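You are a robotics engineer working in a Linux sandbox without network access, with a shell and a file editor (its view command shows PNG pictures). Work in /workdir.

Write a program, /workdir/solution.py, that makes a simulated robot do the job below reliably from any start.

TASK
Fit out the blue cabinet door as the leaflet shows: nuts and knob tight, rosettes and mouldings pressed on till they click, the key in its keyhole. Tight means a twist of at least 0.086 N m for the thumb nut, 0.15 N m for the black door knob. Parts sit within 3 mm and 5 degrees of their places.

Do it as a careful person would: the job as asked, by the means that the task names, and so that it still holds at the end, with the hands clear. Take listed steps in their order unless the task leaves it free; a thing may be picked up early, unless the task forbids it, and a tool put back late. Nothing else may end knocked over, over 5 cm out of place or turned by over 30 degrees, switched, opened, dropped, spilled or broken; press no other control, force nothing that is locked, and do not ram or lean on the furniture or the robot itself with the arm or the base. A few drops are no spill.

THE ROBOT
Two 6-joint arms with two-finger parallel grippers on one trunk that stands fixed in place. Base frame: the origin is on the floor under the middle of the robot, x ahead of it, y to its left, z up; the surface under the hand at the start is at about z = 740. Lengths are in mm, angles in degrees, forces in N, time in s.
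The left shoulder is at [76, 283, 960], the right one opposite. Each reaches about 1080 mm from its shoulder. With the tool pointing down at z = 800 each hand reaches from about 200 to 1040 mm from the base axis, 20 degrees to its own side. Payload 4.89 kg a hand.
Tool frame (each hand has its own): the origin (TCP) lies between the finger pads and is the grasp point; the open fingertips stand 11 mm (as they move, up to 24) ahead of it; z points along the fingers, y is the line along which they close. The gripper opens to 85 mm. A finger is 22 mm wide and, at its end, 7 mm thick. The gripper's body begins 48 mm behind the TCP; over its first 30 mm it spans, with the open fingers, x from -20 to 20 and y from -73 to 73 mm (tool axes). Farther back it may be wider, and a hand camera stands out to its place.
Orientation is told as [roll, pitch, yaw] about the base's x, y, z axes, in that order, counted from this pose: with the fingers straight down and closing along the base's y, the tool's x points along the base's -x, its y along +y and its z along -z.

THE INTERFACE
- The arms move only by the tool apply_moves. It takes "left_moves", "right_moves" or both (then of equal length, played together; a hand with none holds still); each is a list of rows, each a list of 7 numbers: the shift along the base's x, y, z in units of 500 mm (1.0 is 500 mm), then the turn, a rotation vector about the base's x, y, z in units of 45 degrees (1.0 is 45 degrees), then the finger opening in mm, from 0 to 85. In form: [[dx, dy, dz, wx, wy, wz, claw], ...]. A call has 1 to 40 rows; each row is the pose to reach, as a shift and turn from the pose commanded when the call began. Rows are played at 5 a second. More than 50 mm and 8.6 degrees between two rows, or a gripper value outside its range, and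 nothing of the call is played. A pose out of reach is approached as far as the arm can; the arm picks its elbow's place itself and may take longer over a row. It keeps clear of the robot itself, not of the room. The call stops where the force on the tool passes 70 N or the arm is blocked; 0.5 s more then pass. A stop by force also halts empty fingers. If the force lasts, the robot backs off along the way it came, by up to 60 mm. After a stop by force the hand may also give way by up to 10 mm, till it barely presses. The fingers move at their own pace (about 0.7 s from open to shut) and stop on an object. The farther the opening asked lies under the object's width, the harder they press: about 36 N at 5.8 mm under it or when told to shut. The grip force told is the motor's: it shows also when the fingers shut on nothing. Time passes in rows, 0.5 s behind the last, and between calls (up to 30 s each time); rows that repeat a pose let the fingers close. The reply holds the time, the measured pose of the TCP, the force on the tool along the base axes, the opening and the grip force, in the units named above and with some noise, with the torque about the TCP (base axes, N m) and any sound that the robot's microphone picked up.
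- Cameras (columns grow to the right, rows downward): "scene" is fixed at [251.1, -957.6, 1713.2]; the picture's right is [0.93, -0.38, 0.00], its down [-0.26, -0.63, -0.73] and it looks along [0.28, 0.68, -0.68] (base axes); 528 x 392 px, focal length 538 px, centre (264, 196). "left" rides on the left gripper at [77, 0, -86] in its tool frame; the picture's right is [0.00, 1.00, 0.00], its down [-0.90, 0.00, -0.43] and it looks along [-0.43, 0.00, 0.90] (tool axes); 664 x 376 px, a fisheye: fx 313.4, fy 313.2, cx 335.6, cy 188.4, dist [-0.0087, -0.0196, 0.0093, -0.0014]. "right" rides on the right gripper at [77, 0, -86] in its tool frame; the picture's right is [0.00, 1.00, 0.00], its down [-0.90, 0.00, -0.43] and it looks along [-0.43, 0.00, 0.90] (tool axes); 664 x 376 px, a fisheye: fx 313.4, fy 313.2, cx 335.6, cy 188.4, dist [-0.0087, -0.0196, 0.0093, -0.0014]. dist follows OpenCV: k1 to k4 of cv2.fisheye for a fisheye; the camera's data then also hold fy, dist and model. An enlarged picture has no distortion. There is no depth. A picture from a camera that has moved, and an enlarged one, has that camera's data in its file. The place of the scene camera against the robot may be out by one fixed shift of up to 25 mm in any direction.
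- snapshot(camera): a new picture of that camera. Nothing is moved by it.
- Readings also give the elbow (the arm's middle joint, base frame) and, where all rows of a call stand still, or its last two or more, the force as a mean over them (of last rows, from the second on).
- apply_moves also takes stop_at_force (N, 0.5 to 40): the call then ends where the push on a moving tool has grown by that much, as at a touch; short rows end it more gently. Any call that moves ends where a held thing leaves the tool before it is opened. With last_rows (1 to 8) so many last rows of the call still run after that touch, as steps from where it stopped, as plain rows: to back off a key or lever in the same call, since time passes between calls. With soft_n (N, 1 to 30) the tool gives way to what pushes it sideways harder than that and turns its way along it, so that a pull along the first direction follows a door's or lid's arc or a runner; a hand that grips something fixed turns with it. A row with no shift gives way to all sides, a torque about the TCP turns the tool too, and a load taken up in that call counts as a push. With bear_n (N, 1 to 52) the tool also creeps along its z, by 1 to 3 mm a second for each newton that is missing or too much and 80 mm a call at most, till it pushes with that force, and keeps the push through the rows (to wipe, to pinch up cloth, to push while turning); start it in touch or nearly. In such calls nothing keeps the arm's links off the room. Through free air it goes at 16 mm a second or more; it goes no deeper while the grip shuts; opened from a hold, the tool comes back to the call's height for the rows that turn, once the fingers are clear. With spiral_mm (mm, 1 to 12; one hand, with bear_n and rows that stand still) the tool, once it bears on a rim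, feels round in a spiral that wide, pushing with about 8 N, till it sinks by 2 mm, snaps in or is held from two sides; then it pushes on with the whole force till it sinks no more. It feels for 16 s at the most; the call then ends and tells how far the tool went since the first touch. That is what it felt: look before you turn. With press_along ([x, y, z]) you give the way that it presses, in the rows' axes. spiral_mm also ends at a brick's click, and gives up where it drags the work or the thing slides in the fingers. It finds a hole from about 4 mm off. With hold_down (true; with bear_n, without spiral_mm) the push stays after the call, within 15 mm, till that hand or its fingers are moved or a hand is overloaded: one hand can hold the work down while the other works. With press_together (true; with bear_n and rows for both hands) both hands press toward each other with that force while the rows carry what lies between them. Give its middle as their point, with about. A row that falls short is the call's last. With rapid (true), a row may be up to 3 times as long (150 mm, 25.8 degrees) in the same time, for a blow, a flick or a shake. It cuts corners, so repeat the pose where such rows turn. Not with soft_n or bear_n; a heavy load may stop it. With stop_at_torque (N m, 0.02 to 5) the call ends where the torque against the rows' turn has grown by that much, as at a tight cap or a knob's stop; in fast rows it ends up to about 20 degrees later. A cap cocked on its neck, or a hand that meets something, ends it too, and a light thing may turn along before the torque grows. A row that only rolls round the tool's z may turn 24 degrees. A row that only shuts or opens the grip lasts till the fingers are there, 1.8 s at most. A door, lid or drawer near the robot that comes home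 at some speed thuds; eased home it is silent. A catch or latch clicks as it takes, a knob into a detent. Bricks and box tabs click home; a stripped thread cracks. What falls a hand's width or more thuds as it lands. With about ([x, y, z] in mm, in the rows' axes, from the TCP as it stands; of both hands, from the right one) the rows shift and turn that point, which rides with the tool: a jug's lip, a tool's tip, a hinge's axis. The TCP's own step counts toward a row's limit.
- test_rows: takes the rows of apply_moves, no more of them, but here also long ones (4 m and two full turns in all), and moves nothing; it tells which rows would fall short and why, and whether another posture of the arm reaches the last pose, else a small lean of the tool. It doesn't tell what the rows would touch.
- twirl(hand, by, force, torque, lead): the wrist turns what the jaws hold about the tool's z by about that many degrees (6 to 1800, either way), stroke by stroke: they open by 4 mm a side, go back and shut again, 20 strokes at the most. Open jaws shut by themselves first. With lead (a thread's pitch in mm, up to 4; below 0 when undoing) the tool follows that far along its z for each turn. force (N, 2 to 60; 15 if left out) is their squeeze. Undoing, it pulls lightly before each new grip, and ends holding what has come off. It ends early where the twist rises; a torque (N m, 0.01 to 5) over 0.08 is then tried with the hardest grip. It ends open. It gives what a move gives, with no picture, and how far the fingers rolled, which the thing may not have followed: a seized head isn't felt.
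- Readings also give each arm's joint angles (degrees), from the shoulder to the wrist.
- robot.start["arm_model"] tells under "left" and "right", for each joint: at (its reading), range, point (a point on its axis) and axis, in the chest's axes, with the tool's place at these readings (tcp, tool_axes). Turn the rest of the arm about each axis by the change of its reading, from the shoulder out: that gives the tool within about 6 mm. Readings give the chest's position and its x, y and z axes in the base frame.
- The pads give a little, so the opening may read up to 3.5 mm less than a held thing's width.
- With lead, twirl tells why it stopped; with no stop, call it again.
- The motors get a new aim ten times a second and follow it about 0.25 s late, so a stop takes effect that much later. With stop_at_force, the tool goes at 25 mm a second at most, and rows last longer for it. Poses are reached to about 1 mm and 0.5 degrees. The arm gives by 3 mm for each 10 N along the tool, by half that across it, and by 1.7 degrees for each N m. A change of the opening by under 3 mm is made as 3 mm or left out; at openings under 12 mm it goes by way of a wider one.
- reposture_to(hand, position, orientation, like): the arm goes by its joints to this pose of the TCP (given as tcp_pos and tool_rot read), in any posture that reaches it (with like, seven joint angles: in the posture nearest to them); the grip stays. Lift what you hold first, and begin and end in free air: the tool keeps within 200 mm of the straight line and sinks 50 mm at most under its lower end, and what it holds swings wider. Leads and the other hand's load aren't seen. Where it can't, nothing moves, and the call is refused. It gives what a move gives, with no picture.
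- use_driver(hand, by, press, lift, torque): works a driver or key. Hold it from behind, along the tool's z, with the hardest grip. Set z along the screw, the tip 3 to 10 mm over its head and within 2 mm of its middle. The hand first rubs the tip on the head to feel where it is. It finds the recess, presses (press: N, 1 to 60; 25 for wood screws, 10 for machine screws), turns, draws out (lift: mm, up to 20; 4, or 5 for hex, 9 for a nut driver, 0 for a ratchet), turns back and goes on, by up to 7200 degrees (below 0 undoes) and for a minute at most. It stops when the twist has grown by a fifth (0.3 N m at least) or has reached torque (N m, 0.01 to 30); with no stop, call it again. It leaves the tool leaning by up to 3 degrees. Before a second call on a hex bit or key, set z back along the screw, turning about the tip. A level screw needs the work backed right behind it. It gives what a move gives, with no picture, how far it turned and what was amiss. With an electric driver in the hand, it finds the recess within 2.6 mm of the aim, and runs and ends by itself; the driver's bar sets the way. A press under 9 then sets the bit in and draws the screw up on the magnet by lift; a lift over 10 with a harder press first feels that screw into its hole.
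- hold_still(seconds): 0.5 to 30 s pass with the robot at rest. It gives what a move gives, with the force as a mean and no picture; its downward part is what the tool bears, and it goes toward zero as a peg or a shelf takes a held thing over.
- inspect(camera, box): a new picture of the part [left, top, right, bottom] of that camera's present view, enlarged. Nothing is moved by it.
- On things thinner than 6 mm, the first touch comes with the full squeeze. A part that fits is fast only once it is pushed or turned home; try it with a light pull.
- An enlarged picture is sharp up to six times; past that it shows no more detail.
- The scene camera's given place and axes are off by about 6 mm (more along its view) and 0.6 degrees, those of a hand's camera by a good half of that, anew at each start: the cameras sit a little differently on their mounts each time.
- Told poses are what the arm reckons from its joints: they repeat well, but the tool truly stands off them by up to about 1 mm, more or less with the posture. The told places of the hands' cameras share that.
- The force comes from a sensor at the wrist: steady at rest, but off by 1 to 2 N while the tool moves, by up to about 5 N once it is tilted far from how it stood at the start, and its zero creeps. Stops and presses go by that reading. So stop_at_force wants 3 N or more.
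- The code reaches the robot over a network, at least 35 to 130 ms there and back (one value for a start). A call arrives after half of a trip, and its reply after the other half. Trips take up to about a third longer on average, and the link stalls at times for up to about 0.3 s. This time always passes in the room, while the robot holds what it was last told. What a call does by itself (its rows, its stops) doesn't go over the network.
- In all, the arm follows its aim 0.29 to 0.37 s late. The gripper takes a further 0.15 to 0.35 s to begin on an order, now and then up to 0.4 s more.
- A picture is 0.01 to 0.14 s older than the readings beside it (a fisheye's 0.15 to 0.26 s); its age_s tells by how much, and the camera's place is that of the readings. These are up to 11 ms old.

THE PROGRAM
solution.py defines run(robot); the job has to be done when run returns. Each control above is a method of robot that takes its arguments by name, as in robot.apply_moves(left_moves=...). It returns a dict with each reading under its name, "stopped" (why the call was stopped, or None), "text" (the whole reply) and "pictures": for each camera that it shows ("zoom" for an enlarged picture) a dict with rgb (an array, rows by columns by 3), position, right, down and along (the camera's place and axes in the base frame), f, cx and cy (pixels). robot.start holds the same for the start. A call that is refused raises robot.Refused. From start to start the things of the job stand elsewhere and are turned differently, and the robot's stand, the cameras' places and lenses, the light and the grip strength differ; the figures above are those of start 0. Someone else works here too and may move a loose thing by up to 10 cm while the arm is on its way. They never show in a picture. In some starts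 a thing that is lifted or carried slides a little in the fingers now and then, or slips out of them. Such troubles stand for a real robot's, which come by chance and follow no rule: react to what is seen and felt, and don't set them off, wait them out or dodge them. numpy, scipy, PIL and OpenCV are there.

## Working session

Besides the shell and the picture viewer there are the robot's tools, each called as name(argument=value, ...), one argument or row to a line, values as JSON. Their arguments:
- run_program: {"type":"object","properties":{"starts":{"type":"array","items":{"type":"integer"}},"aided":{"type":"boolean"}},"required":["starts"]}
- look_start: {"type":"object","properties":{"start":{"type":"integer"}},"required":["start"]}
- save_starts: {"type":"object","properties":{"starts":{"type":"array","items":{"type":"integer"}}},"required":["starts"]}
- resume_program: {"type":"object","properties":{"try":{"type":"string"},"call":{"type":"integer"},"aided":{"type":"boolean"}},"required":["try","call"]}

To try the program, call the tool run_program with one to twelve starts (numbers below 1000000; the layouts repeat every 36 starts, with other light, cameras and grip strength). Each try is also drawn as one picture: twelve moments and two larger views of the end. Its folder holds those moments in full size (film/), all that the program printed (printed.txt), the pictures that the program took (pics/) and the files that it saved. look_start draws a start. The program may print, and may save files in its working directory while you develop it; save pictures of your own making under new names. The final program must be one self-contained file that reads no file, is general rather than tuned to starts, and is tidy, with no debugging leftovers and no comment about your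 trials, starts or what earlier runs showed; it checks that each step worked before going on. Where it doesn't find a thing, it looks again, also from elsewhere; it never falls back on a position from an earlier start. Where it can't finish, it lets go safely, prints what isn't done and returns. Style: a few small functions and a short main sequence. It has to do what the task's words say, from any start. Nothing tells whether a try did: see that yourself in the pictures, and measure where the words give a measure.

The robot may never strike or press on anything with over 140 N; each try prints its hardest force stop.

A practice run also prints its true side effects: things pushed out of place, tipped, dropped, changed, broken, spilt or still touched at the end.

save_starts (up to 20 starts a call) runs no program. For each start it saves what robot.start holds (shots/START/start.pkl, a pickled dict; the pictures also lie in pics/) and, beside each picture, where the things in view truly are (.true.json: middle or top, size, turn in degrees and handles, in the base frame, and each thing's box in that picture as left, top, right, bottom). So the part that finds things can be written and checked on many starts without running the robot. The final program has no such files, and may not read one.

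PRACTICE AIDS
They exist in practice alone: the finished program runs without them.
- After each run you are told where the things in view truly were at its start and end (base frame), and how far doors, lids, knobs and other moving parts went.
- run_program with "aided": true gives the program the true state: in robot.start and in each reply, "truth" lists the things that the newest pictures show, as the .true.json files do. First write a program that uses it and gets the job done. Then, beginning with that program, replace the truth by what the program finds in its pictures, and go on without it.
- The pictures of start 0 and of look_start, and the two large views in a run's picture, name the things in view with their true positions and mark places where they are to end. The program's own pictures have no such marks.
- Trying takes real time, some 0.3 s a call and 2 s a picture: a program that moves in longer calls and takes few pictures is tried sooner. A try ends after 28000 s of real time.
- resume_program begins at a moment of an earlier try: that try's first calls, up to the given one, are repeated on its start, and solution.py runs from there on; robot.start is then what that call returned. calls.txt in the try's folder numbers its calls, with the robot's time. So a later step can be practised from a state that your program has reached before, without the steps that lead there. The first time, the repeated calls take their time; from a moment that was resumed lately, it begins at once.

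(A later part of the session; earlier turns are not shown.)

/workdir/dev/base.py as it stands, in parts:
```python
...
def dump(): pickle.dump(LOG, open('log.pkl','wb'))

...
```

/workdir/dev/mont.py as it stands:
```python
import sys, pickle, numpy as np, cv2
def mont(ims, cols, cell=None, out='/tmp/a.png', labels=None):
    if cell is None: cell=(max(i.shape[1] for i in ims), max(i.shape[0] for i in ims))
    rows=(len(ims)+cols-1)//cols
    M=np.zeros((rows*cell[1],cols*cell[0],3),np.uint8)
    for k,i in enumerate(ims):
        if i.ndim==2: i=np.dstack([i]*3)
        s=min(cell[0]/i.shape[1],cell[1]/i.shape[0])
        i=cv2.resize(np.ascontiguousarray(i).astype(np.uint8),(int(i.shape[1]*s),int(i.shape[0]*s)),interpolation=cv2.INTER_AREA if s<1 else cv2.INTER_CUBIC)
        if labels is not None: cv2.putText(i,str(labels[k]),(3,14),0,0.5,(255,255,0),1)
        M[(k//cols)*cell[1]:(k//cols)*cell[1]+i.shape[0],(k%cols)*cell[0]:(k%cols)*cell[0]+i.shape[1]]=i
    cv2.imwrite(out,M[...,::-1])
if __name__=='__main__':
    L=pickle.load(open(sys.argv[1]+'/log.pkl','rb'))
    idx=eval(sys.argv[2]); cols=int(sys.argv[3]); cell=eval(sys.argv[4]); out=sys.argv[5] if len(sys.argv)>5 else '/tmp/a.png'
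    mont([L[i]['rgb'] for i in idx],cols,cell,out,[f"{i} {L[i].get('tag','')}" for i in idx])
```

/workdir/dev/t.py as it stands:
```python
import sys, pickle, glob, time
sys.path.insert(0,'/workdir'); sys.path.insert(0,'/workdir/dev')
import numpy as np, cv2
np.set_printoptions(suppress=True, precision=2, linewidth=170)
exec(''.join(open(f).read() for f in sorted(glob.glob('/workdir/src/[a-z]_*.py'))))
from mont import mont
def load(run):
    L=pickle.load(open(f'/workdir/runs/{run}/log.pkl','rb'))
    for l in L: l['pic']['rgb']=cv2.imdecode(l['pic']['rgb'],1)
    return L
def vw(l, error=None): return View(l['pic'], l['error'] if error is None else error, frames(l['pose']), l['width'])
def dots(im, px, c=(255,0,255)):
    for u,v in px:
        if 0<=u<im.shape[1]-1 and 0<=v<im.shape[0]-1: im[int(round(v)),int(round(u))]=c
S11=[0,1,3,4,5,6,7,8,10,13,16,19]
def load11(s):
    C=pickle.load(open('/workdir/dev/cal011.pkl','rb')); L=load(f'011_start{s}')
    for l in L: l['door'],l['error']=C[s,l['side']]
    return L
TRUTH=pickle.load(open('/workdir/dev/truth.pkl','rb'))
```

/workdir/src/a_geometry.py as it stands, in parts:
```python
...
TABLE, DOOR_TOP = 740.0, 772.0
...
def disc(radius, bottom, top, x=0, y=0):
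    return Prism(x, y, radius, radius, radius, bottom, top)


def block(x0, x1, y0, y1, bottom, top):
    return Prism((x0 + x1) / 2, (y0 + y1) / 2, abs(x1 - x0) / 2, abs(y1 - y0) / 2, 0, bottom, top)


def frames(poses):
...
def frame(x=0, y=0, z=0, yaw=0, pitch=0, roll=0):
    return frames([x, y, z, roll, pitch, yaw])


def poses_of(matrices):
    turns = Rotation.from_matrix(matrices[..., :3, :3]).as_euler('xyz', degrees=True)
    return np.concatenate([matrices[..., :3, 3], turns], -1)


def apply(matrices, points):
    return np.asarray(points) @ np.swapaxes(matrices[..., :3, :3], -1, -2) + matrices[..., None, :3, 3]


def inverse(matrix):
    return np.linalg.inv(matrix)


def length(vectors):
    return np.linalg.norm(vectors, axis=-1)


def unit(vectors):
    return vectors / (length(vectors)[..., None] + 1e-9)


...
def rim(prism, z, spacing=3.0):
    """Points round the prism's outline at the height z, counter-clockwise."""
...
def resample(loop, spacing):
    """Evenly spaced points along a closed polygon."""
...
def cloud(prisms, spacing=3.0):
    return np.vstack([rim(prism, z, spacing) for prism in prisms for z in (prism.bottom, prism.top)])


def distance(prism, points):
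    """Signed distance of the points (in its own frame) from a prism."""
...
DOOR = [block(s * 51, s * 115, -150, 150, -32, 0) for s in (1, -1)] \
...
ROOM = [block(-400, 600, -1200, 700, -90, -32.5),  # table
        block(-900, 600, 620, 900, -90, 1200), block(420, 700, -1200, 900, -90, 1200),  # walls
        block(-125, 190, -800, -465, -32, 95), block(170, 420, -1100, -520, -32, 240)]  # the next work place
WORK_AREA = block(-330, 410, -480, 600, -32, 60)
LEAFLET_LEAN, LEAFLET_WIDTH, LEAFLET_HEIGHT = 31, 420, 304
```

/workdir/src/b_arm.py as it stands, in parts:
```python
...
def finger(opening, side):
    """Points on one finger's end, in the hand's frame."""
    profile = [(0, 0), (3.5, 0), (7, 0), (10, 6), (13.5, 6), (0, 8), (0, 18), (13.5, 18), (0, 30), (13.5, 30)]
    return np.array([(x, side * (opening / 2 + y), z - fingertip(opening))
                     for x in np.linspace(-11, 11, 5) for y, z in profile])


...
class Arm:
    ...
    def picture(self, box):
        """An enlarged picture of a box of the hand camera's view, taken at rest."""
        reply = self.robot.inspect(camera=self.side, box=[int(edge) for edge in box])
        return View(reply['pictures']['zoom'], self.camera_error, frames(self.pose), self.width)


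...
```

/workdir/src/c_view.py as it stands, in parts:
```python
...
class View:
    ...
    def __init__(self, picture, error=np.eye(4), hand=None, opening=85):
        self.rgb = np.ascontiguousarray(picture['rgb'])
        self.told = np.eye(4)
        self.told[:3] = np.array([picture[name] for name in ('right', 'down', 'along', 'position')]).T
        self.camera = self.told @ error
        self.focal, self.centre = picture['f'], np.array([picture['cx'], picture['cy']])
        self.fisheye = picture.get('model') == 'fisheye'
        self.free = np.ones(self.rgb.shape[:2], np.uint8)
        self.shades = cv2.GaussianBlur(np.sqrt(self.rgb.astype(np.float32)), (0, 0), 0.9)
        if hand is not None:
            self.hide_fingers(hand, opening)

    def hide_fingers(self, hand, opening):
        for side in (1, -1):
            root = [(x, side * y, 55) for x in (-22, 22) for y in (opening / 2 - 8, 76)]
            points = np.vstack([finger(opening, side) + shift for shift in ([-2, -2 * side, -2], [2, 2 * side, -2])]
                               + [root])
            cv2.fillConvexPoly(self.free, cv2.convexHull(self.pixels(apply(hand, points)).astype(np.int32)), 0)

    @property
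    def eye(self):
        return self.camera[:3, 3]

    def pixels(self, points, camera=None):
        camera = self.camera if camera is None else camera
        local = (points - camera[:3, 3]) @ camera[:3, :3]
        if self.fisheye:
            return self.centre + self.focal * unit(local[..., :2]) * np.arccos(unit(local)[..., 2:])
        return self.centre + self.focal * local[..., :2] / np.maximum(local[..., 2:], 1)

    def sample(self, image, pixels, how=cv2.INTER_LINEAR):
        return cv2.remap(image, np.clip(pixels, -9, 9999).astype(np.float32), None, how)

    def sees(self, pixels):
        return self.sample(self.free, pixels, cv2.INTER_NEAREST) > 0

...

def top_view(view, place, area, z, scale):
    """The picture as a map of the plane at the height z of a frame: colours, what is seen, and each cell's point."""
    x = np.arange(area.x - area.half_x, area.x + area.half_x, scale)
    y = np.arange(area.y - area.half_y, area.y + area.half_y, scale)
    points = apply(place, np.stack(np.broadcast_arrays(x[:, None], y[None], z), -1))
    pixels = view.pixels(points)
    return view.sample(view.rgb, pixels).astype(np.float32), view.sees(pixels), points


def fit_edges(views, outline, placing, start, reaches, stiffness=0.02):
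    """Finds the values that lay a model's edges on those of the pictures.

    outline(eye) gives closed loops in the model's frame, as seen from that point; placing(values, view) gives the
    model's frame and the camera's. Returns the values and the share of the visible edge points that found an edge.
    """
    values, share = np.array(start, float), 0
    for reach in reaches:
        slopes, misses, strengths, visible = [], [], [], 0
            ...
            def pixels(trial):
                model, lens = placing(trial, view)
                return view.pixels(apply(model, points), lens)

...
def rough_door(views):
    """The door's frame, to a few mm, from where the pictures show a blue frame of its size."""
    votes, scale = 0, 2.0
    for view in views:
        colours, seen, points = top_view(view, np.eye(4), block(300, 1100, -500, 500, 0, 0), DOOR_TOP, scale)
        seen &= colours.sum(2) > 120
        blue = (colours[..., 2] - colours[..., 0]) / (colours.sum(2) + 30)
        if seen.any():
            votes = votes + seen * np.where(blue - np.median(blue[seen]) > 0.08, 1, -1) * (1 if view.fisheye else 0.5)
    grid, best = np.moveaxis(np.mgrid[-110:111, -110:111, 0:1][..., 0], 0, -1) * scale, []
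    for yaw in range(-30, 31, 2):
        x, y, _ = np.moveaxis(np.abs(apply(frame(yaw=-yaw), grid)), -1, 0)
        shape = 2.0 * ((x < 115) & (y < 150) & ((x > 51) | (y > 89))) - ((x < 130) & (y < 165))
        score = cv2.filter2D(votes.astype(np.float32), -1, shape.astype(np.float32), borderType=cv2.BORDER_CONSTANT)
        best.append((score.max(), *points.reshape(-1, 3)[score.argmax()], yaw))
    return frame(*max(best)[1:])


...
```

View /tmp/a.png

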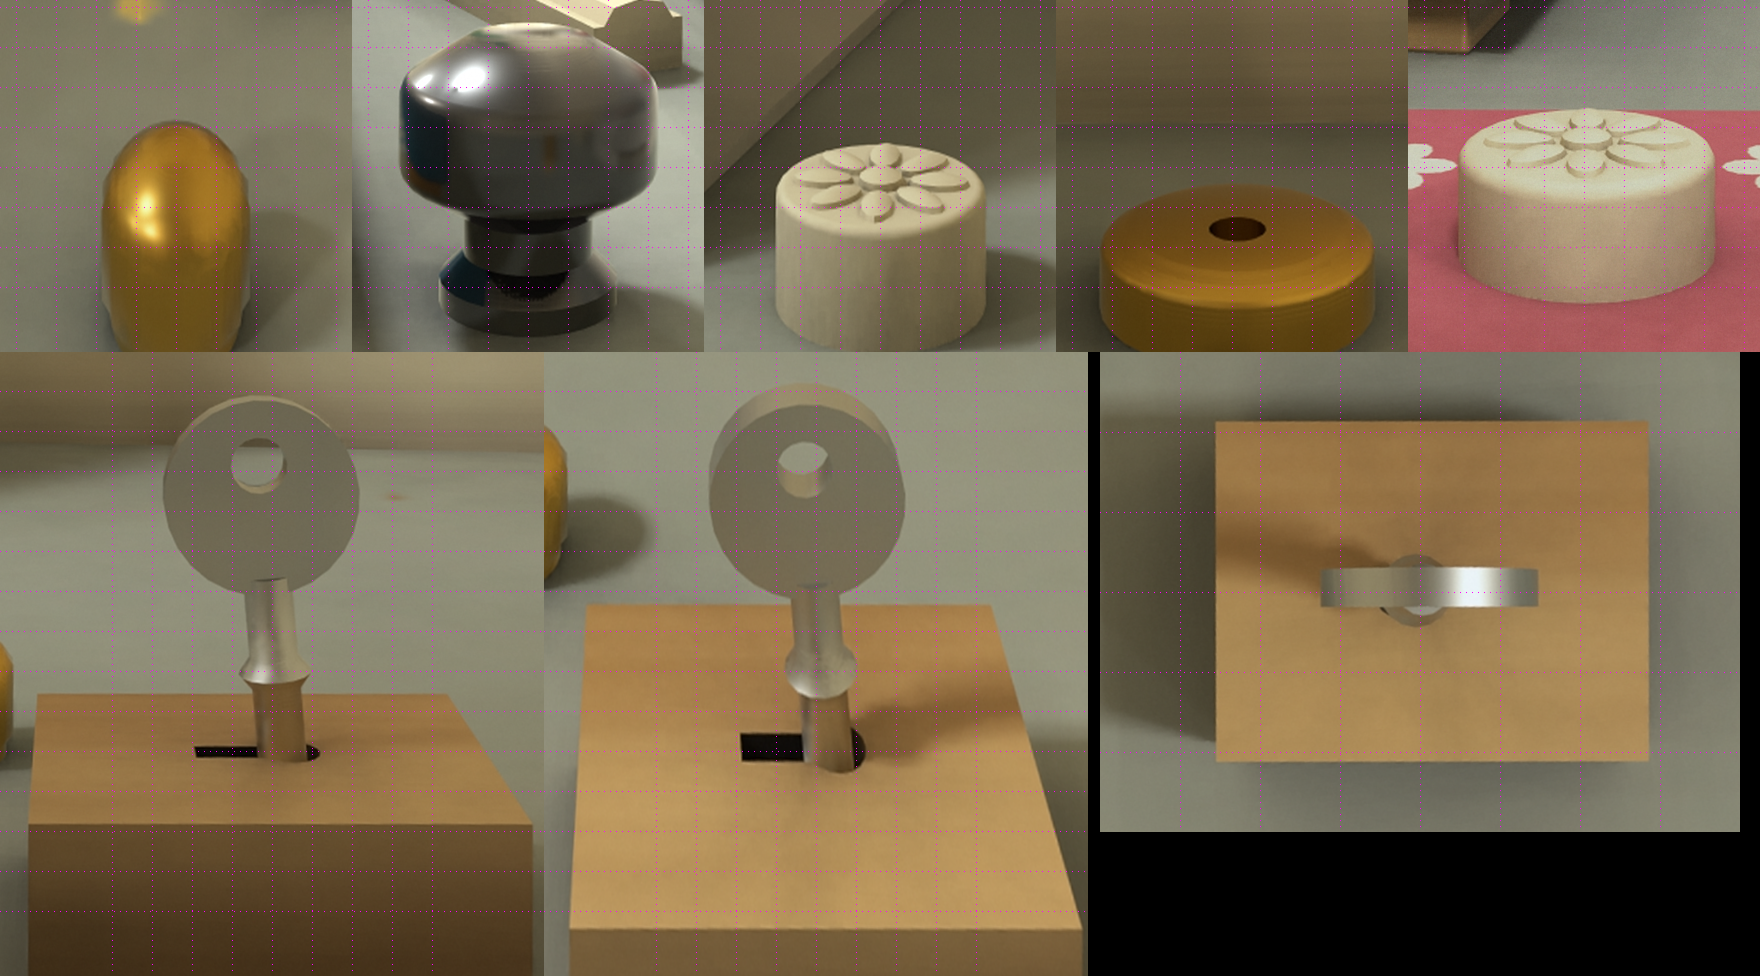

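```bash
cd /workdir; python - <<'E'
s=open('src/c_view.py').read()
s=s.replace("""        if hand is not None:
            self.hide_fingers(hand, opening)

    def hide_fingers(self, hand, opening):
        for side in (1, -1):
            root = [(x, side * y, 55) for x in (-22, 22) for y in (opening / 2 - 8, 76)]
            points = np.vstack([finger(opening, side) + shift for shift in ([-2, -2 * side, -2], [2, 2 * side, -2])]
                               + [root])
            cv2.fillConvexPoly(self.free, cv2.convexHull(self.pixels(apply(hand, points)).astype(np.int32)), 0)
""","""        self.logs = np.log(cv2.GaussianBlur(self.rgb.astype(np.float32), (0, 0), 0.9) + 8)
        if hand is not None:
            self.hide(apply(hand, cloud([block(-22, 22, -76, 76, 38, 55)])))
            for side in (1, -1):
                tip = [finger(opening, side) + [x, -1.5 * side, -2] for x in (-2, 2)]
                root = [(x, side * y, 55) for x in (-22, 22) for y in (opening / 2 - 8, 76)]
                self.hide(apply(hand, np.vstack(tip + [root])))

    def hide(self, points):
        \"\"\"Leaves out what the convex body round these points covers in the picture.\"\"\"
        points = points[unit(points - self.eye) @ self.camera[:3, 2] > 0.1]
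        if len(points):
            cv2.fillConvexPoly(self.free, cv2.convexHull(self.pixels(points).astype(np.int32)), 0)
""")
s+='''

def find_leaflet(views, door):
    """The frame of the middle of the leaflet's foot, from where bright paper of its outline borders on darker."""
    best = np.array([190.0, 0, 0])
    for spread, steps, margin in (((72, 200, 20), (8, 8, 2.5), 9), ((9, 9, 3), (1.5, 1.5, 0.5), 2.5)):
        trials = best + np.array(list(itertools.product(*[np.arange(-s, s + 0.1, d) for s, d in zip(spread, steps)])))
        sheets = door @ frames(np.insert(trials, 2, np.array([[TABLE - DOOR_TOP, 0, 0]]).T, 1)) @ SHEET
        inside, outside = ([(0, y, m) for y in np.linspace(-190, 190, 14)]
                           + [(0, s * (LEAFLET_WIDTH / 2 - m), z) for s in (1, -1) for z in np.linspace(20, 200, 7)]
                           for m in (margin, -margin))
        score = 0
        for view in views:
            inner, outer = view.pixels(apply(sheets, inside)), view.pixels(apply(sheets, outside))
            white = view.logs.min(2)
            step = np.clip(view.sample(white, inner) - view.sample(white, outer), -0.15, 0.15)
            score = score + (step * view.sees(inner) * view.sees(outer)).sum(1)
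        best = trials[score.argmax()]
    return door @ frame(best[0], best[1], TABLE - DOOR_TOP, best[2])
'''
open('src/c_view.py','w').write(s)
s=open('src/a_geometry.py').read()
s=s.replace("LEAFLET_LEAN, LEAFLET_WIDTH, LEAFLET_HEIGHT = 31, 420, 304\n","LEAFLET_WIDTH, LEAFLET_HEIGHT = 420, 304\nSHEET = frame(pitch=31)  # the leaflet leans back from its foot\n")
open('src/a_geometry.py','w').write(s)
E
cat > dev/l1.py <<'E'
from t import *
ims=[]; out={}
for s in S11:
    L=load11(s); door=L[-1]['door']; vs=[vw(L[i]) for i in (6,7,16,17)]
    for v in vs:
        for p in DOOR[:6]: v.hide(apply(door,cloud([p],10)))
    t=time.time(); F=find_leaflet(vs,door); out[s]=F
    print(s,poses_of(inverse(door)@F)[[0,1,5]],round(time.time()-t,1))
    for i in (1,2):
        v=vs[i]; im=v.rgb.copy(); px=v.pixels(apply(F@SHEET,resample(np.array([(0,-210,0),(0,210,0),(0,210,304),(0,-210,304.)]),3)))
        for u in px: cv2.circle(im,tuple(int(k) for k in u),1,(255,0,255),-1)
        im[v.free==0]//=2; ims.append(im)
mont(ims,6,(265,265),labels=[s for s in S11 for k in (0,1)]); pickle.dump(out,open('/workdir/dev/leaf011.pkl','wb'))
E
python dev/l1.py
```

```text
0 [203.   0.   0.] 0.5
1 [202.5   2.   -0. ] 0.5
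3 [194.5  32.5   0.5] 0.4
4 [202.5   0.   -0. ] 0.4
5 [167.5  32.   -0.5] 0.4
6 [185.   -6.   -1.5] 0.4
7 [159.5 -91.5  -1. ] 0.6
8 [204.   2.  -0.] 0.4
10 [202.5   0.    0. ] 0.5
13 [202.5   0.5   0. ] 0.4
16 [193.5  -8.   -1.5] 0.5
19 [202.5   1.5  -0. ] 0.4
```

View /tmp/a.png

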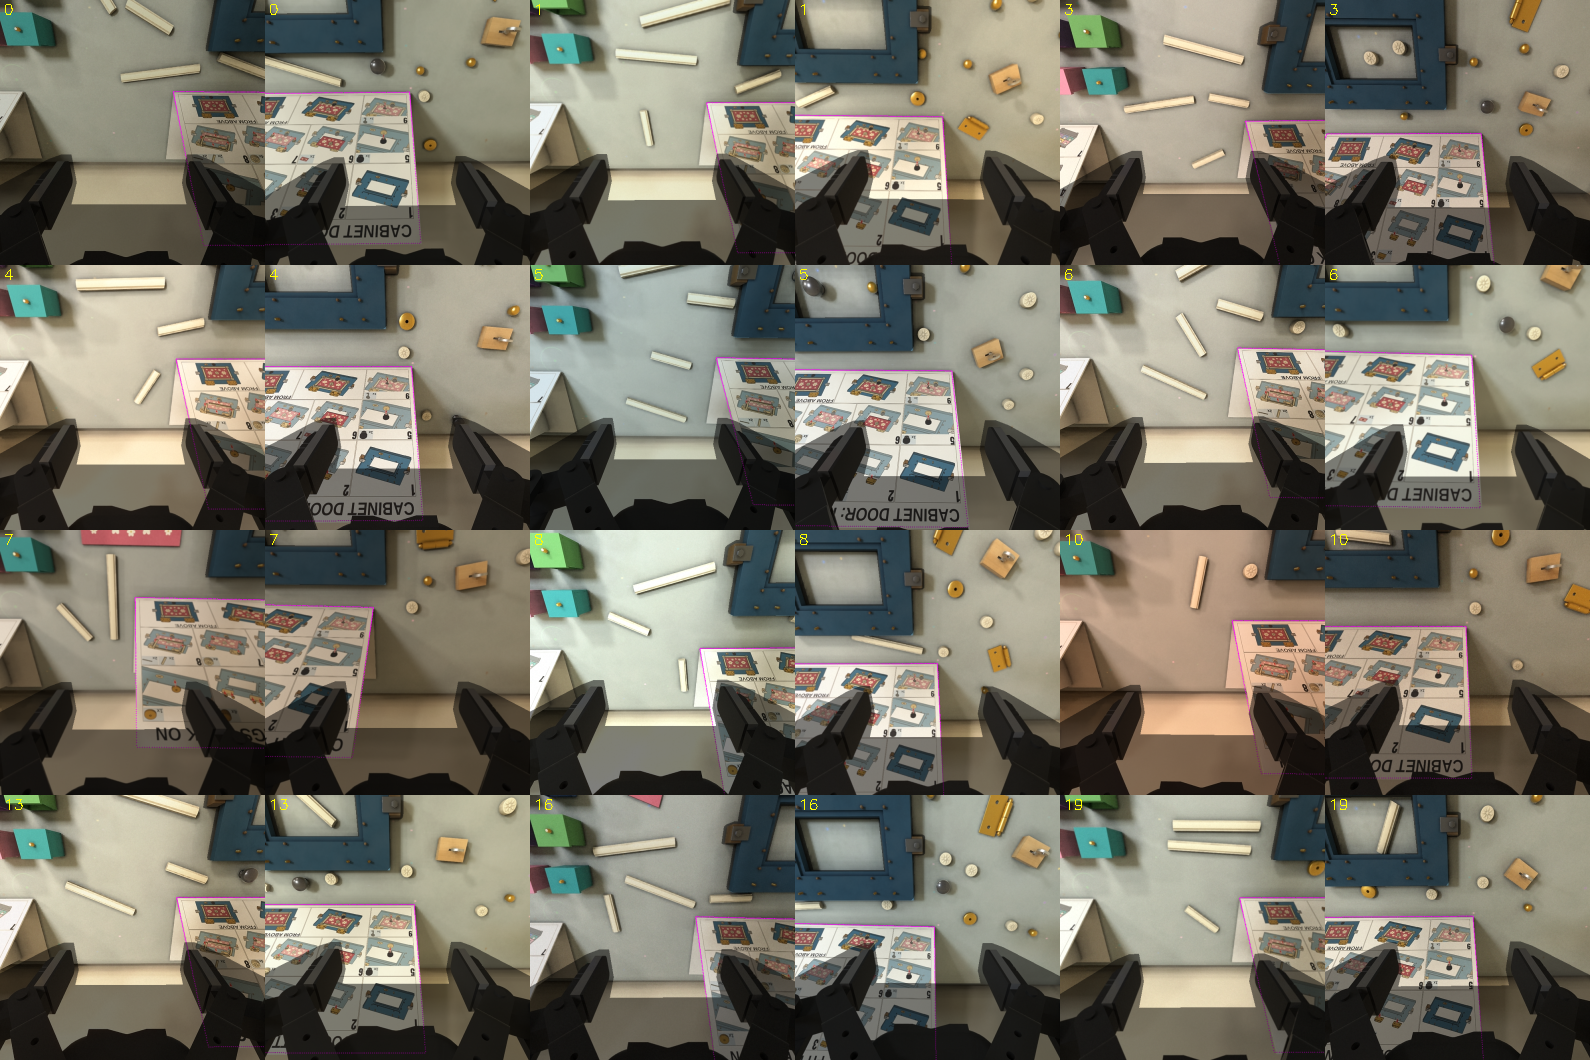

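```bash
cd /workdir; sed -i 's/block(-22, 22, -76, 76, 38, 55)/block(-22, 22, -76, 76, 47, 55)/' src/c_view.py; cat > src/d_parts.py <<'E'


# ---------------------------------------------------------------- parts

# In what a material stands out from the table: weights of log red, green and blue that make a clear step 1.
BRASS, WOOD, CREAM, RED, BLACK = (3.5, 0, -3.5), (5, 0, -5), (5, 5, 3), (3, -3, 0), (-1.6, -1.6, -1)


def lathe(*profile):
    return cloud([disc(radius, z, z) for radius, z in profile], 1.0)


def silhouette(points, eye):
    """The outline of the convex body round the points, as seen from the eye."""
    along = unit(points.mean(0) - eye)
    across = unit(np.cross(along, [0.8, 0.6, 0.01]))
    local = (points - eye) @ np.c_[across, np.cross(along, across), along]
    return resample(points[cv2.convexHull(np.float32(local[:, :2] / local[:, 2:]), returnPoints=False).ravel()], 1.5)


class Kind:
    """What one sort of part is like, in a frame at the middle of its underside.

    solid: prisms that cover it. mark: the outline that it is sought by, between two heights. tint: its material.
    period: the turn after which it looks the same, 0 if round. rims and bodies: its sharp edges and its rounded
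    convex pieces. width: what the fingers close on. pinch: how high their tips go. holds: where they may take it.
    """

    def __init__(self, name, solid, mark, tint, period, rims, bodies, width, pinch, holds=((0, 0),)):
        self.name, self.solid, self.mark, self.tint, self.period = name, solid, mark, np.float32(tint), period
        self.rims, self.bodies, self.width, self.pinch, self.holds = rims, bodies, width, pinch, holds

    def outline(self, eye):
        return self.rims + [silhouette(body, eye) for body in self.bodies]


def moulding(name, half):
    ends = [(s * half, s * y, z) for s in (1, -1) for y, z in
            ((-9, 9), (-7, 9), (-5, 12.2), (0, 13), (5, 12.2), (7, 9), (9, 9))]
    return Kind(name, [block(-half, half, -9, 9, 0, 13)], block(-half, half, -9, 9, 10, 10), CREAM, 180,
                [resample(np.array(ends, float), 1.5)], [], 18, 2,
                [(x, 0) for x in (0, 18, -18, 36, -36, 54, -54, 72, -72) if abs(x) < half - 10])


KNUCKLE = apply(frame(0, 18, 6, pitch=90), lathe((6, -26), (6, 26)))
BOW = apply(frame(0, 0, 54, roll=90), lathe((12, -2), (12, 2)))

HINGE = Kind('hinge', [block(-36, 36, -24, 12, 0, 3), block(-33, 33, 12, 24, 0, 12)], block(-35, 35, -24, 23, 3, 6),
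             BRASS, 360, [rim(block(-36, 36, -24, 12, 0, 0), 3, 1.5)] + [rim(disc(3.25, 0, 0, x, -6), 3) for x in (22, -22)],
             [KNUCKLE], 12, 4, [(x, 18) for x in (0, 12, -12)])
NUT = Kind('thumb nut', [disc(9, 0, 15), disc(6, 0, 20)], disc(9, 3, 12), BRASS, 0, [],
           [lathe((8, 0), (9, 2), (9, 12), (5.5, 17), (2, 20))], 18, 9)
PLATE = Kind('backplate', [disc(17, 0, 9)], disc(17, 2, 7), BRASS, 0, [rim(disc(3.5, 0, 0), 9)],
             [lathe((17, 0), (17, 6.5), (14, 8))], 34, 1.5)
KNOB = Kind('knob', [disc(16, 0, 32)], disc(16, 16, 26), BLACK, 0, [],
            [lathe((11, 0), (16, 16), (16, 26), (8, 31.5))], 32, 17)
PANEL = Kind('panel', [block(-97.5, 97.5, -59.5, 59.5, 0, 4), disc(16, 0, 18)], block(-97.5, 97.5, -59.5, 59.5, 4, 4),
             RED, 180, [rim(block(-97.5, 97.5, -59.5, 59.5, 0, 0), 4)], [lathe((16, 4), (16, 16))], 32, 6)
ROSETTE = Kind('rosette', [disc(13, 0, 16)], disc(13, 14, 14), CREAM, 0, [], [lathe((13, 0), (13, 14))], 26, 3)
SHORT, LONG = moulding('short moulding', 50), moulding('long moulding', 88)
HOLDER = block(-28, 28, -22, 22, 0, 22)
KEY = Kind('key', [HOLDER, block(-12, 12, -4, 4, 0, 66)], HOLDER._replace(bottom=22), WOOD, 360,
           [rim(HOLDER, 22, 1.5)], [BOW], 4, 47)
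KINDS = [HINGE, NUT, PLATE, KNOB, PANEL, ROSETTE, SHORT, LONG, KEY]


class Part:
    def __init__(self, kind, place, quality=0.0):
        self.kind, self.place, self.quality = kind, place, quality

    def overlaps(self, other):
        return any(distance(a.kind.mark, apply(inverse(a.place) @ b.place, probes(b.kind.mark, 4)[0])
                            * [1, 1, 0] + [0, 0, a.kind.mark.top]).min() <= 0 for a, b in ((self, other), (other, self)))


def probes(mark, margin=3.0):
    """Pairs of points just inside and just outside an outline, as many on each side."""
    if mark.corner:
        turn = np.linspace(0, 2 * np.pi, 24, endpoint=False)
        normals = np.c_[np.cos(turn), np.sin(turn)]
        points = normals * mark.corner
    else:
        normals = np.repeat([(1, 0), (0, 1), (-1, 0), (0, -1)], 8, 0)
        half = np.array([mark.half_x, mark.half_y])
        points = normals * half + np.abs(normals[:, ::-1]) * (half - 4) * np.tile(np.linspace(-1, 1, 8), 4)[:, None]
    return [np.c_[points + side * margin * normals + [mark.x, mark.y], np.zeros(len(points))] for side in (-1, 1)]


def detect(view, area, door, scale=2.0):
    """The parts that lie upright on the table within an area of the door's frame, roughly placed."""
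    found = []
    for kind in KINDS:
        tint, mark = view.logs @ kind.tint, kind.mark
        pixels = [view.pixels(grid(door, area, TABLE - DOOR_TOP + z, scale)) for z in {mark.bottom, mark.top}]
        seen = np.all([view.sees(layer) for layer in pixels], 0)
        if not seen.any():
            continue
        level = np.min([view.sample(tint, layer) for layer in pixels], 0)
        size = int(2 * mark.half_y / scale) + 5
        smooth = cv2.blur(np.where(seen, level, np.median(level[seen])), (size // 2, size // 2))
        cells = np.argwhere(seen & (cv2.morphologyEx(smooth, cv2.MORPH_TOPHAT, np.ones((size, size))) > 0.4))
        pad = int(125 / scale)
        level = np.pad(np.where(seen, level, np.nan), pad, constant_values=np.nan)
        starts, turns = (cells + pad) @ [level.shape[1], 1], np.arange(0, 180 if kind.period else 1, 200 / mark.half_x)
        scores = []
        for yaw in turns:
            inner, outer = (np.rint(apply(frame(yaw=yaw), points)[:, :2] / scale).astype(int) @ [level.shape[1], 1]
                            for points in probes(mark))
            step = level.ravel()[starts[:, None] + inner] - level.ravel()[starts[:, None] + outer]
            scores.append(np.nansum(np.clip(2.5 * step - 1.25, -1, 1) + 0.02 * np.clip(step, 0, 4), 1) / len(inner))
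        score, turn = np.max(scores, 0), turns[np.argmax(scores, 0)]
        while len(score) and score.max() > 0.3:
            best = score.argmax()
            x, y = cells[best] * scale + [area.x - area.half_x, area.y - area.half_y]
            found.append(Part(kind, door @ frame(x, y, TABLE - DOOR_TOP, turn[best]), score[best]))
            score[length(cells - cells[best]) * scale < 1.5 * mark.half_y + 5] = 0
    return found


def best_apart(parts):
    """The best of the parts that don't overlap."""
    kept = []
    for part in sorted(parts, key=lambda part: -part.quality):
        if not any(part.overlaps(other) for other in kept):
            kept.append(part)
    return kept
E
python - <<'E'
s=open('/workdir/src/c_view.py').read()
a=s.index('def top_view'); b=s.index('def fit_edges')
s=s[:a]+'''def grid(place, area, z, scale):
    """Points that cover an area of a frame's plane at the height z: rows along x, columns along y."""
    x = np.arange(area.x - area.half_x, area.x + area.half_x, scale)
    y = np.arange(area.y - area.half_y, area.y + area.half_y, scale)
    return apply(place, np.stack(np.broadcast_arrays(x[:, None], y[None], z), -1))


'''+s[b:]
a=s.index('    votes, scale = 0, 2.0'); b=s.index('        score = cv2.filter2D')
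s=s[:a]+'''    points, votes, best = grid(np.eye(4), block(300, 1100, -500, 500, 0, 0), DOOR_TOP, 2.0), 0, []
    for view in views:
        colours = view.sample(view.rgb, view.pixels(points)).astype(float)
        seen = view.sees(view.pixels(points)) & (colours.sum(2) > 120)
        blue = (colours[..., 2] - colours[..., 0]) / (colours.sum(2) + 30)
        if seen.any():
            votes = votes + seen * np.where(blue - np.median(blue[seen]) > 0.08, 1, -1) * (1 if view.fisheye else 0.5)
    for yaw in range(-30, 31, 2):
        x, y, _ = np.moveaxis(np.abs(grid(frame(yaw=-yaw), block(-220, 221, -220, 221, 0, 0), 0, 2.0)), -1, 0)
        shape = 2.0 * ((x < 115) & (y < 150) & ((x > 51) | (y > 89))) - ((x < 130) & (y < 165))
'''+s[b:]
open('/workdir/src/c_view.py','w').write(s)
s=open('/workdir/src/a_geometry.py').read()
s+='''LEAFLET = [(SHEET, [block(0, 60, -211, 211, 0, LEAFLET_HEIGHT)]),
           (np.eye(4), [block(0, 195, -211, 211, 0, 3), block(70, 195, -211, 211, 0, 110)])]
'''
open('/workdir/src/a_geometry.py','w').write(s)
E
cat > dev/d1.py <<'E'
from t import *
LF=pickle.load(open('/workdir/dev/leaf011.pkl','rb'))
def masked(l,door,F):
    v=vw(l)
    for p in DOOR[:6]+ROOM[3:]: v.hide(apply(door,cloud([p],10)))
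    for T,ps in LEAFLET: v.hide(apply(F@T,cloud(ps,10)))
    return v
if __name__=='__main__':
  res={}
  for s in S11:
    L=load11(s); door=L[-1]['door']; t=time.time(); allp=[]
    for i,l in enumerate(L):
        if l['tag']!='survey': continue
        ps=detect(masked(l,door,LF[s]),WORK_AREA,door)
        for p in ps: p.i=i
        allp+=ps
    kept=best_apart(allp); res[s]=[(p.kind.name,p.place,p.quality,p.i) for p in allp]
    good=[];bad=[];miss=[]
    for p in kept:
        m=[t_ for t_ in TRUTH[s] if p.kind.name in t_['name'] and not (p.kind is KNOB and 'plate' in t_['name']) and length(p.place[:2,3]-t_['centre'][:2])<7]
        (good if m else bad).append(p)
    for t_ in TRUTH[s]:
        if not any(length(p.place[:2,3]-t_['centre'][:2])<7 for p in good): miss.append((t_['name'],t_['centre'][:2]))
    print(s,f'{time.time()-t:.0f}s lowest',[(p.kind.name[:7],round(float(p.quality),2)) for p in good[-3:]],'\n   other',[(p.kind.name[:7],round(float(p.quality),2),p.i,*p.place[:2,3].round().astype(int).tolist()) for p in bad[:6]],len(bad),'MISS' if miss else '',miss or '')
  pickle.dump(res,open('/tmp/det.pkl','wb'))
E
python dev/d1.py
```

```text
0 10s lowest [('hinge', 1.06), ('key', 1.04), ('knob', 0.78)] 
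   other [('short m', 1.08, 8, 675, -314), ('short m', 1.08, 8, 625, -416), ('rosette', 1.07, 8, 473, -288), ('knob', 0.81, 17, 767, 126), ('rosette', 0.73, 9, 503, -264), ('rosette', 0.65, 9, 447, -253)] 36 MISS [('stencilled panel', [474.0, -287.0])]
1 11s lowest [('panel', 1.03), ('knob', 0.94), ('thumb n', 0.91)] 
   other [('short m', 1.08, 7, 871, -136), ('short m', 1.07, 7, 991, -402), ('knob', 0.62, 15, 722, 141), ('long mo', 0.54, 6, 763, -110), ('long mo', 0.5, 6, 876, -4), ('long mo', 0.49, 16, 852, 4)] 18  
3 11s lowest [('hinge', 1.06), ('key', 1.03), ('knob', 0.9)] 
   other [('short m', 1.08, 7, 908, -271), ('short m', 1.08, 7, 1084, -315), ('rosette', 1.04, 4, 564, -310), ('rosette', 0.84, 9, 596, -290), ('rosette', 0.78, 9, 901, -373), ('short m', 0.69, 4, 748, -59)] 35 MISS [('stencilled panel', [562.0, -307.0]), ('long moulding', [918.0, -443.0])]
4 10s lowest [('thumb n', 1.06), ('key', 1.04), ('panel', 1.02)] 
   other [('short m', 1.08, 7, 799, -250), ('short m', 1.08, 7, 945, -322), ('rosette', 1.07, 17, 767, 156), ('knob', 0.62, 15, 671, 142), ('short m', 0.59, 15, 665, -82), ('short m', 0.51, 9, 689, -472)] 25 MISS [('knob backplate', [771.0, 155.0]), ('black door knob', [1023.0, 304.0])]
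5 14s lowest [('key', 0.96), ('knob', 0.95), ('thumb n', 0.92)] 
   other [('short m', 1.08, 7, 763, -250), ('short m', 1.08, 8, 891, -330), ('rosette', 1.06, 4, 465, -222), ('knob', 0.85, 16, 725, -52), ('rosette', 0.78, 4, 703, -104), ('short m', 0.74, 4, 489, -198)] 26 MISS [('stencilled panel', [466.0, -220.0])]
6 10s lowest [('hinge', 1.06), ('thumb n', 1.06), ('knob', 0.89)] 
   other [('short m', 1.08, 7, 721, -162), ('short m', 1.08, 7, 773, -266), ('rosette', 1.07, 4, 381, -122), ('hinge', 0.93, 15, 652, 434), ('short m', 0.74, 4, 393, -92), ('rosette', 0.56, 14, 417, -68)] 27 MISS [('stencilled panel', [380.0, -119.0]), ('cabinet key', [650.0, 430.0])]
7 13s lowest [('thumb n', 1.06), ('key', 0.97), ('knob', 0.91)] 
   other [('rosette', 1.06, 8, 621, -352), ('rosette', 1.06, 9, 645, -322), ('short m', 1.04, 15, 606, -58), ('rosette', 1.04, 9, 643, -380), ('rosette', 1.03, 9, 583, -380), ('rosette', 1.02, 9, 583, -322)] 34 MISS [('stencilled panel', [619.0, -351.0])]
8 10s lowest [('thumb n', 1.05), ('long mo', 0.94), ('knob', 0.92)] 
   other [('short m', 1.08, 7, 907, -426), ('rosette', 1.07, 17, 787, 204), ('short m', 1.07, 7, 1053, -290), ('rosette', 1.05, 9, 593, -228), ('hinge', 0.96, 15, 735, 292), ('rosette', 0.78, 9, 601, -190)] 34 MISS [('knob backplate', [789.0, 205.0]), ('stencilled panel', [592.0, -228.0]), ('cabinet key', [735.0, 289.0])]
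10 9s lowest [('hinge', 1.06), ('key', 1.02), ('knob', 0.91)] 
   other [('short m', 1.08, 4, 644, 17), ('short m', 1.08, 8, 744, -285), ('rosette', 1.07, 4, 400, -213), ('rosette', 0.82, 9, 432, -197), ('rosette', 0.73, 4, 418, -245), ('rosette', 0.63, 4, 376, -171)] 32 MISS [('stencilled panel', [399.0, -211.0])]
13 10s lowest [('thumb n', 1.06), ('panel', 1.03), ('key', 0.92)] 
   other [('short m', 1.08, 6, 712, 6), ('rosette', 1.08, 18, 628, 198), ('short m', 1.08, 7, 864, -187), ('knob', 0.86, 6, 866, -39), ('short m', 0.81, 6, 938, -355), ('rosette', 0.63, 5, 904, -421)] 26 MISS [('knob backplate', [631.0, 198.0]), ('black door knob', [866.0, -48.0]), ('long moulding', [924.0, -389.0])]
16 9s lowest [('hinge', 1.05), ('key', 1.05), ('knob', 0.96)] 
   other [('rosette', 1.08, 8, 612, -330), ('short m', 1.08, 7, 948, -426), ('rosette', 0.86, 9, 646, -308), ('rosette', 0.85, 16, 902, 92), ('rosette', 0.8, 9, 592, -290), ('knob', 0.74, 17, 860, 258)] 35 MISS [('stencilled panel', [612.0, -330.0])]
19 11s lowest [('key', 0.97), ('knob', 0.94), ('backpla', 0.76)] 
   other [('short m', 1.08, 7, 976, -339), ('rosette', 1.05, 8, 630, -383), ('short m', 1.04, 6, 721, -11), ('rosette', 0.97, 9, 662, -403), ('rosette', 0.89, 4, 648, -341), ('rosette', 0.87, 4, 602, -413)] 32 MISS [('stencilled panel', [630.0, -385.0])]
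```

```bash
cd /workdir; cat > dev/d2.py <<'E'
from d1 import *
st={k.name:[] for k in KINDS}; tb=[]
for s in S11:
    L=load11(s); door=L[-1]['door']
    for i,l in enumerate(L):
        if l['tag']!='survey': continue
        v=masked(l,door,LF[s]); px=v.pixels(grid(door,WORK_AREA,-32,6)); c=v.sample(v.logs,px)[v.sees(px)]
        tab=np.median(c-c[:,1:2],0); y=(c[:,0]-c[:,2])-(tab[0]-tab[2])
        for t_ in TRUTH[s]:
            k=[k for k in KINDS if t_['name'].endswith(k.name)][0]
            F=frame(*t_['centre'][:2],740+k.mark.top,t_['yaw']); a,b=[v.pixels(apply(F,p))[:,None] for p in probes(k.mark)]
            if not (v.sees(a).all() and v.sees(b).all()) or unit(v.eye-F[:3,3])[2]<.7: continue
            A,B=v.sample(v.logs,a)[:,0],v.sample(v.logs,b)[:,0]; d=A-B; e=np.median(A,0)-tab; o=np.median(B,0)-tab
            st[k.name].append([np.percentile(d.mean(1),25),np.median(d.mean(1)),np.median(d[:,0]-d[:,2]),e[0]-e[2],e[0]-e[1],e[1]-e[2],o[0]-o[2],o[0]-o[1]])
for k,a in st.items():
    if not a: continue
    a=np.array(a); print(k,len(a))
    for q in (1,10,50,90,99): print('   ',q,np.percentile(a,q,0))
E
python dev/d2.py
```

```text
hinge 62
    1 [-0.47 -0.44  0.53  0.62  0.18  0.39 -0.05 -0.02]
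    10 [-0.38 -0.31  0.63  0.86  0.24  0.62 -0.02 -0.01]
    50 [-0.27 -0.22  0.88  1.01  0.27  0.74  0.02  0.01]
    90 [-0.13 -0.05  1.06  1.17  0.31  0.87  0.15  0.07]
    99 [-0.05  0.12  1.15  1.19  0.32  0.89  0.23  0.1 ]
thumb nut 173
    1 [-0.44 -0.23  0.59  1.01  0.25  0.73 -0.06 -0.03]
    10 [-0.36 -0.16  0.76  1.05  0.27  0.77 -0.05 -0.01]
    50 [-0.25 -0.06  0.95  1.11  0.29  0.82  0.06  0.02]
    90 [-0.08  0.11  1.06  1.16  0.31  0.87  0.23  0.08]
    99 [0.05 0.28 1.1  1.21 0.32 0.9  0.39 0.14]
backplate 49
    1 [-0.28 -0.15  0.7   0.9   0.24  0.65 -0.06 -0.02]
    10 [-0.23 -0.08  0.82  0.99  0.26  0.7  -0.02 -0.  ]
    50 [-0.12  0.06  0.97  1.08  0.29  0.8   0.06  0.03]
    90 [0.04 0.32 1.09 1.17 0.31 0.87 0.17 0.07]
    99 [0.2  0.43 1.13 1.24 0.33 0.92 0.33 0.13]
knob 43
    1 [-0.71 -0.59  0.01 -0.    0.02 -0.04 -0.08 -0.03]
    10 [-0.67 -0.53  0.02  0.01  0.04 -0.02 -0.06 -0.03]
    50 [-0.6  -0.42  0.05  0.1   0.07  0.03 -0.03 -0.01]
    90 [-0.42 -0.26  0.08  0.15  0.08  0.08  0.11  0.04]
    99 [-0.29 -0.15  0.09  0.19  0.11  0.08  0.19  0.06]
panel 22
    1 [-0.16 -0.12  0.31  0.31  0.44 -0.15 -0.02 -0.  ]
    10 [-0.15 -0.11  0.35  0.36  0.49 -0.15 -0.02  0.01]
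    50 [-0.1  -0.07  0.41  0.42  0.55 -0.14  0.    0.02]
    90 [-0.07 -0.02  0.44  0.46  0.6  -0.13  0.02  0.04]
    99 [-0.06  0.    0.45  0.47  0.6  -0.11  0.07  0.06]
rosette 188
    1 [ 0.24  0.29 -0.02  0.09  0.03  0.06 -0.07 -0.02]
    10 [ 0.27  0.34  0.04  0.11  0.04  0.07 -0.03 -0.01]
    50 [0.35 0.41 0.1  0.14 0.06 0.08 0.03 0.01]
    90 [0.45 0.57 0.15 0.25 0.09 0.15 0.16 0.05]
    99 [0.57 0.82 0.17 0.35 0.12 0.22 0.25 0.09]
long moulding 54
    1 [ 0.11  0.19 -0.08 -0.06 -0.04 -0.04 -0.05 -0.01]
    10 [ 0.19  0.28 -0.03 -0.01 -0.01 -0.01 -0.02 -0.  ]
    50 [0.29 0.36 0.04 0.1  0.04 0.07 0.04 0.02]
    90 [0.35 0.44 0.13 0.15 0.06 0.09 0.09 0.04]
    99 [0.45 0.69 0.16 0.17 0.07 0.11 0.12 0.05]
key 48
    1 [-0.05  0.08  0.08  0.41  0.18  0.22 -0.05 -0.01]
    10 [-0.02  0.1   0.13  0.44  0.19  0.24  0.03  0.  ]
    50 [0.07 0.19 0.32 0.48 0.21 0.27 0.15 0.03]
    90 [0.15 0.24 0.42 0.52 0.23 0.3  0.32 0.16]
    99 [0.18 0.28 0.49 0.54 0.24 0.32 0.41 0.2 ]
```

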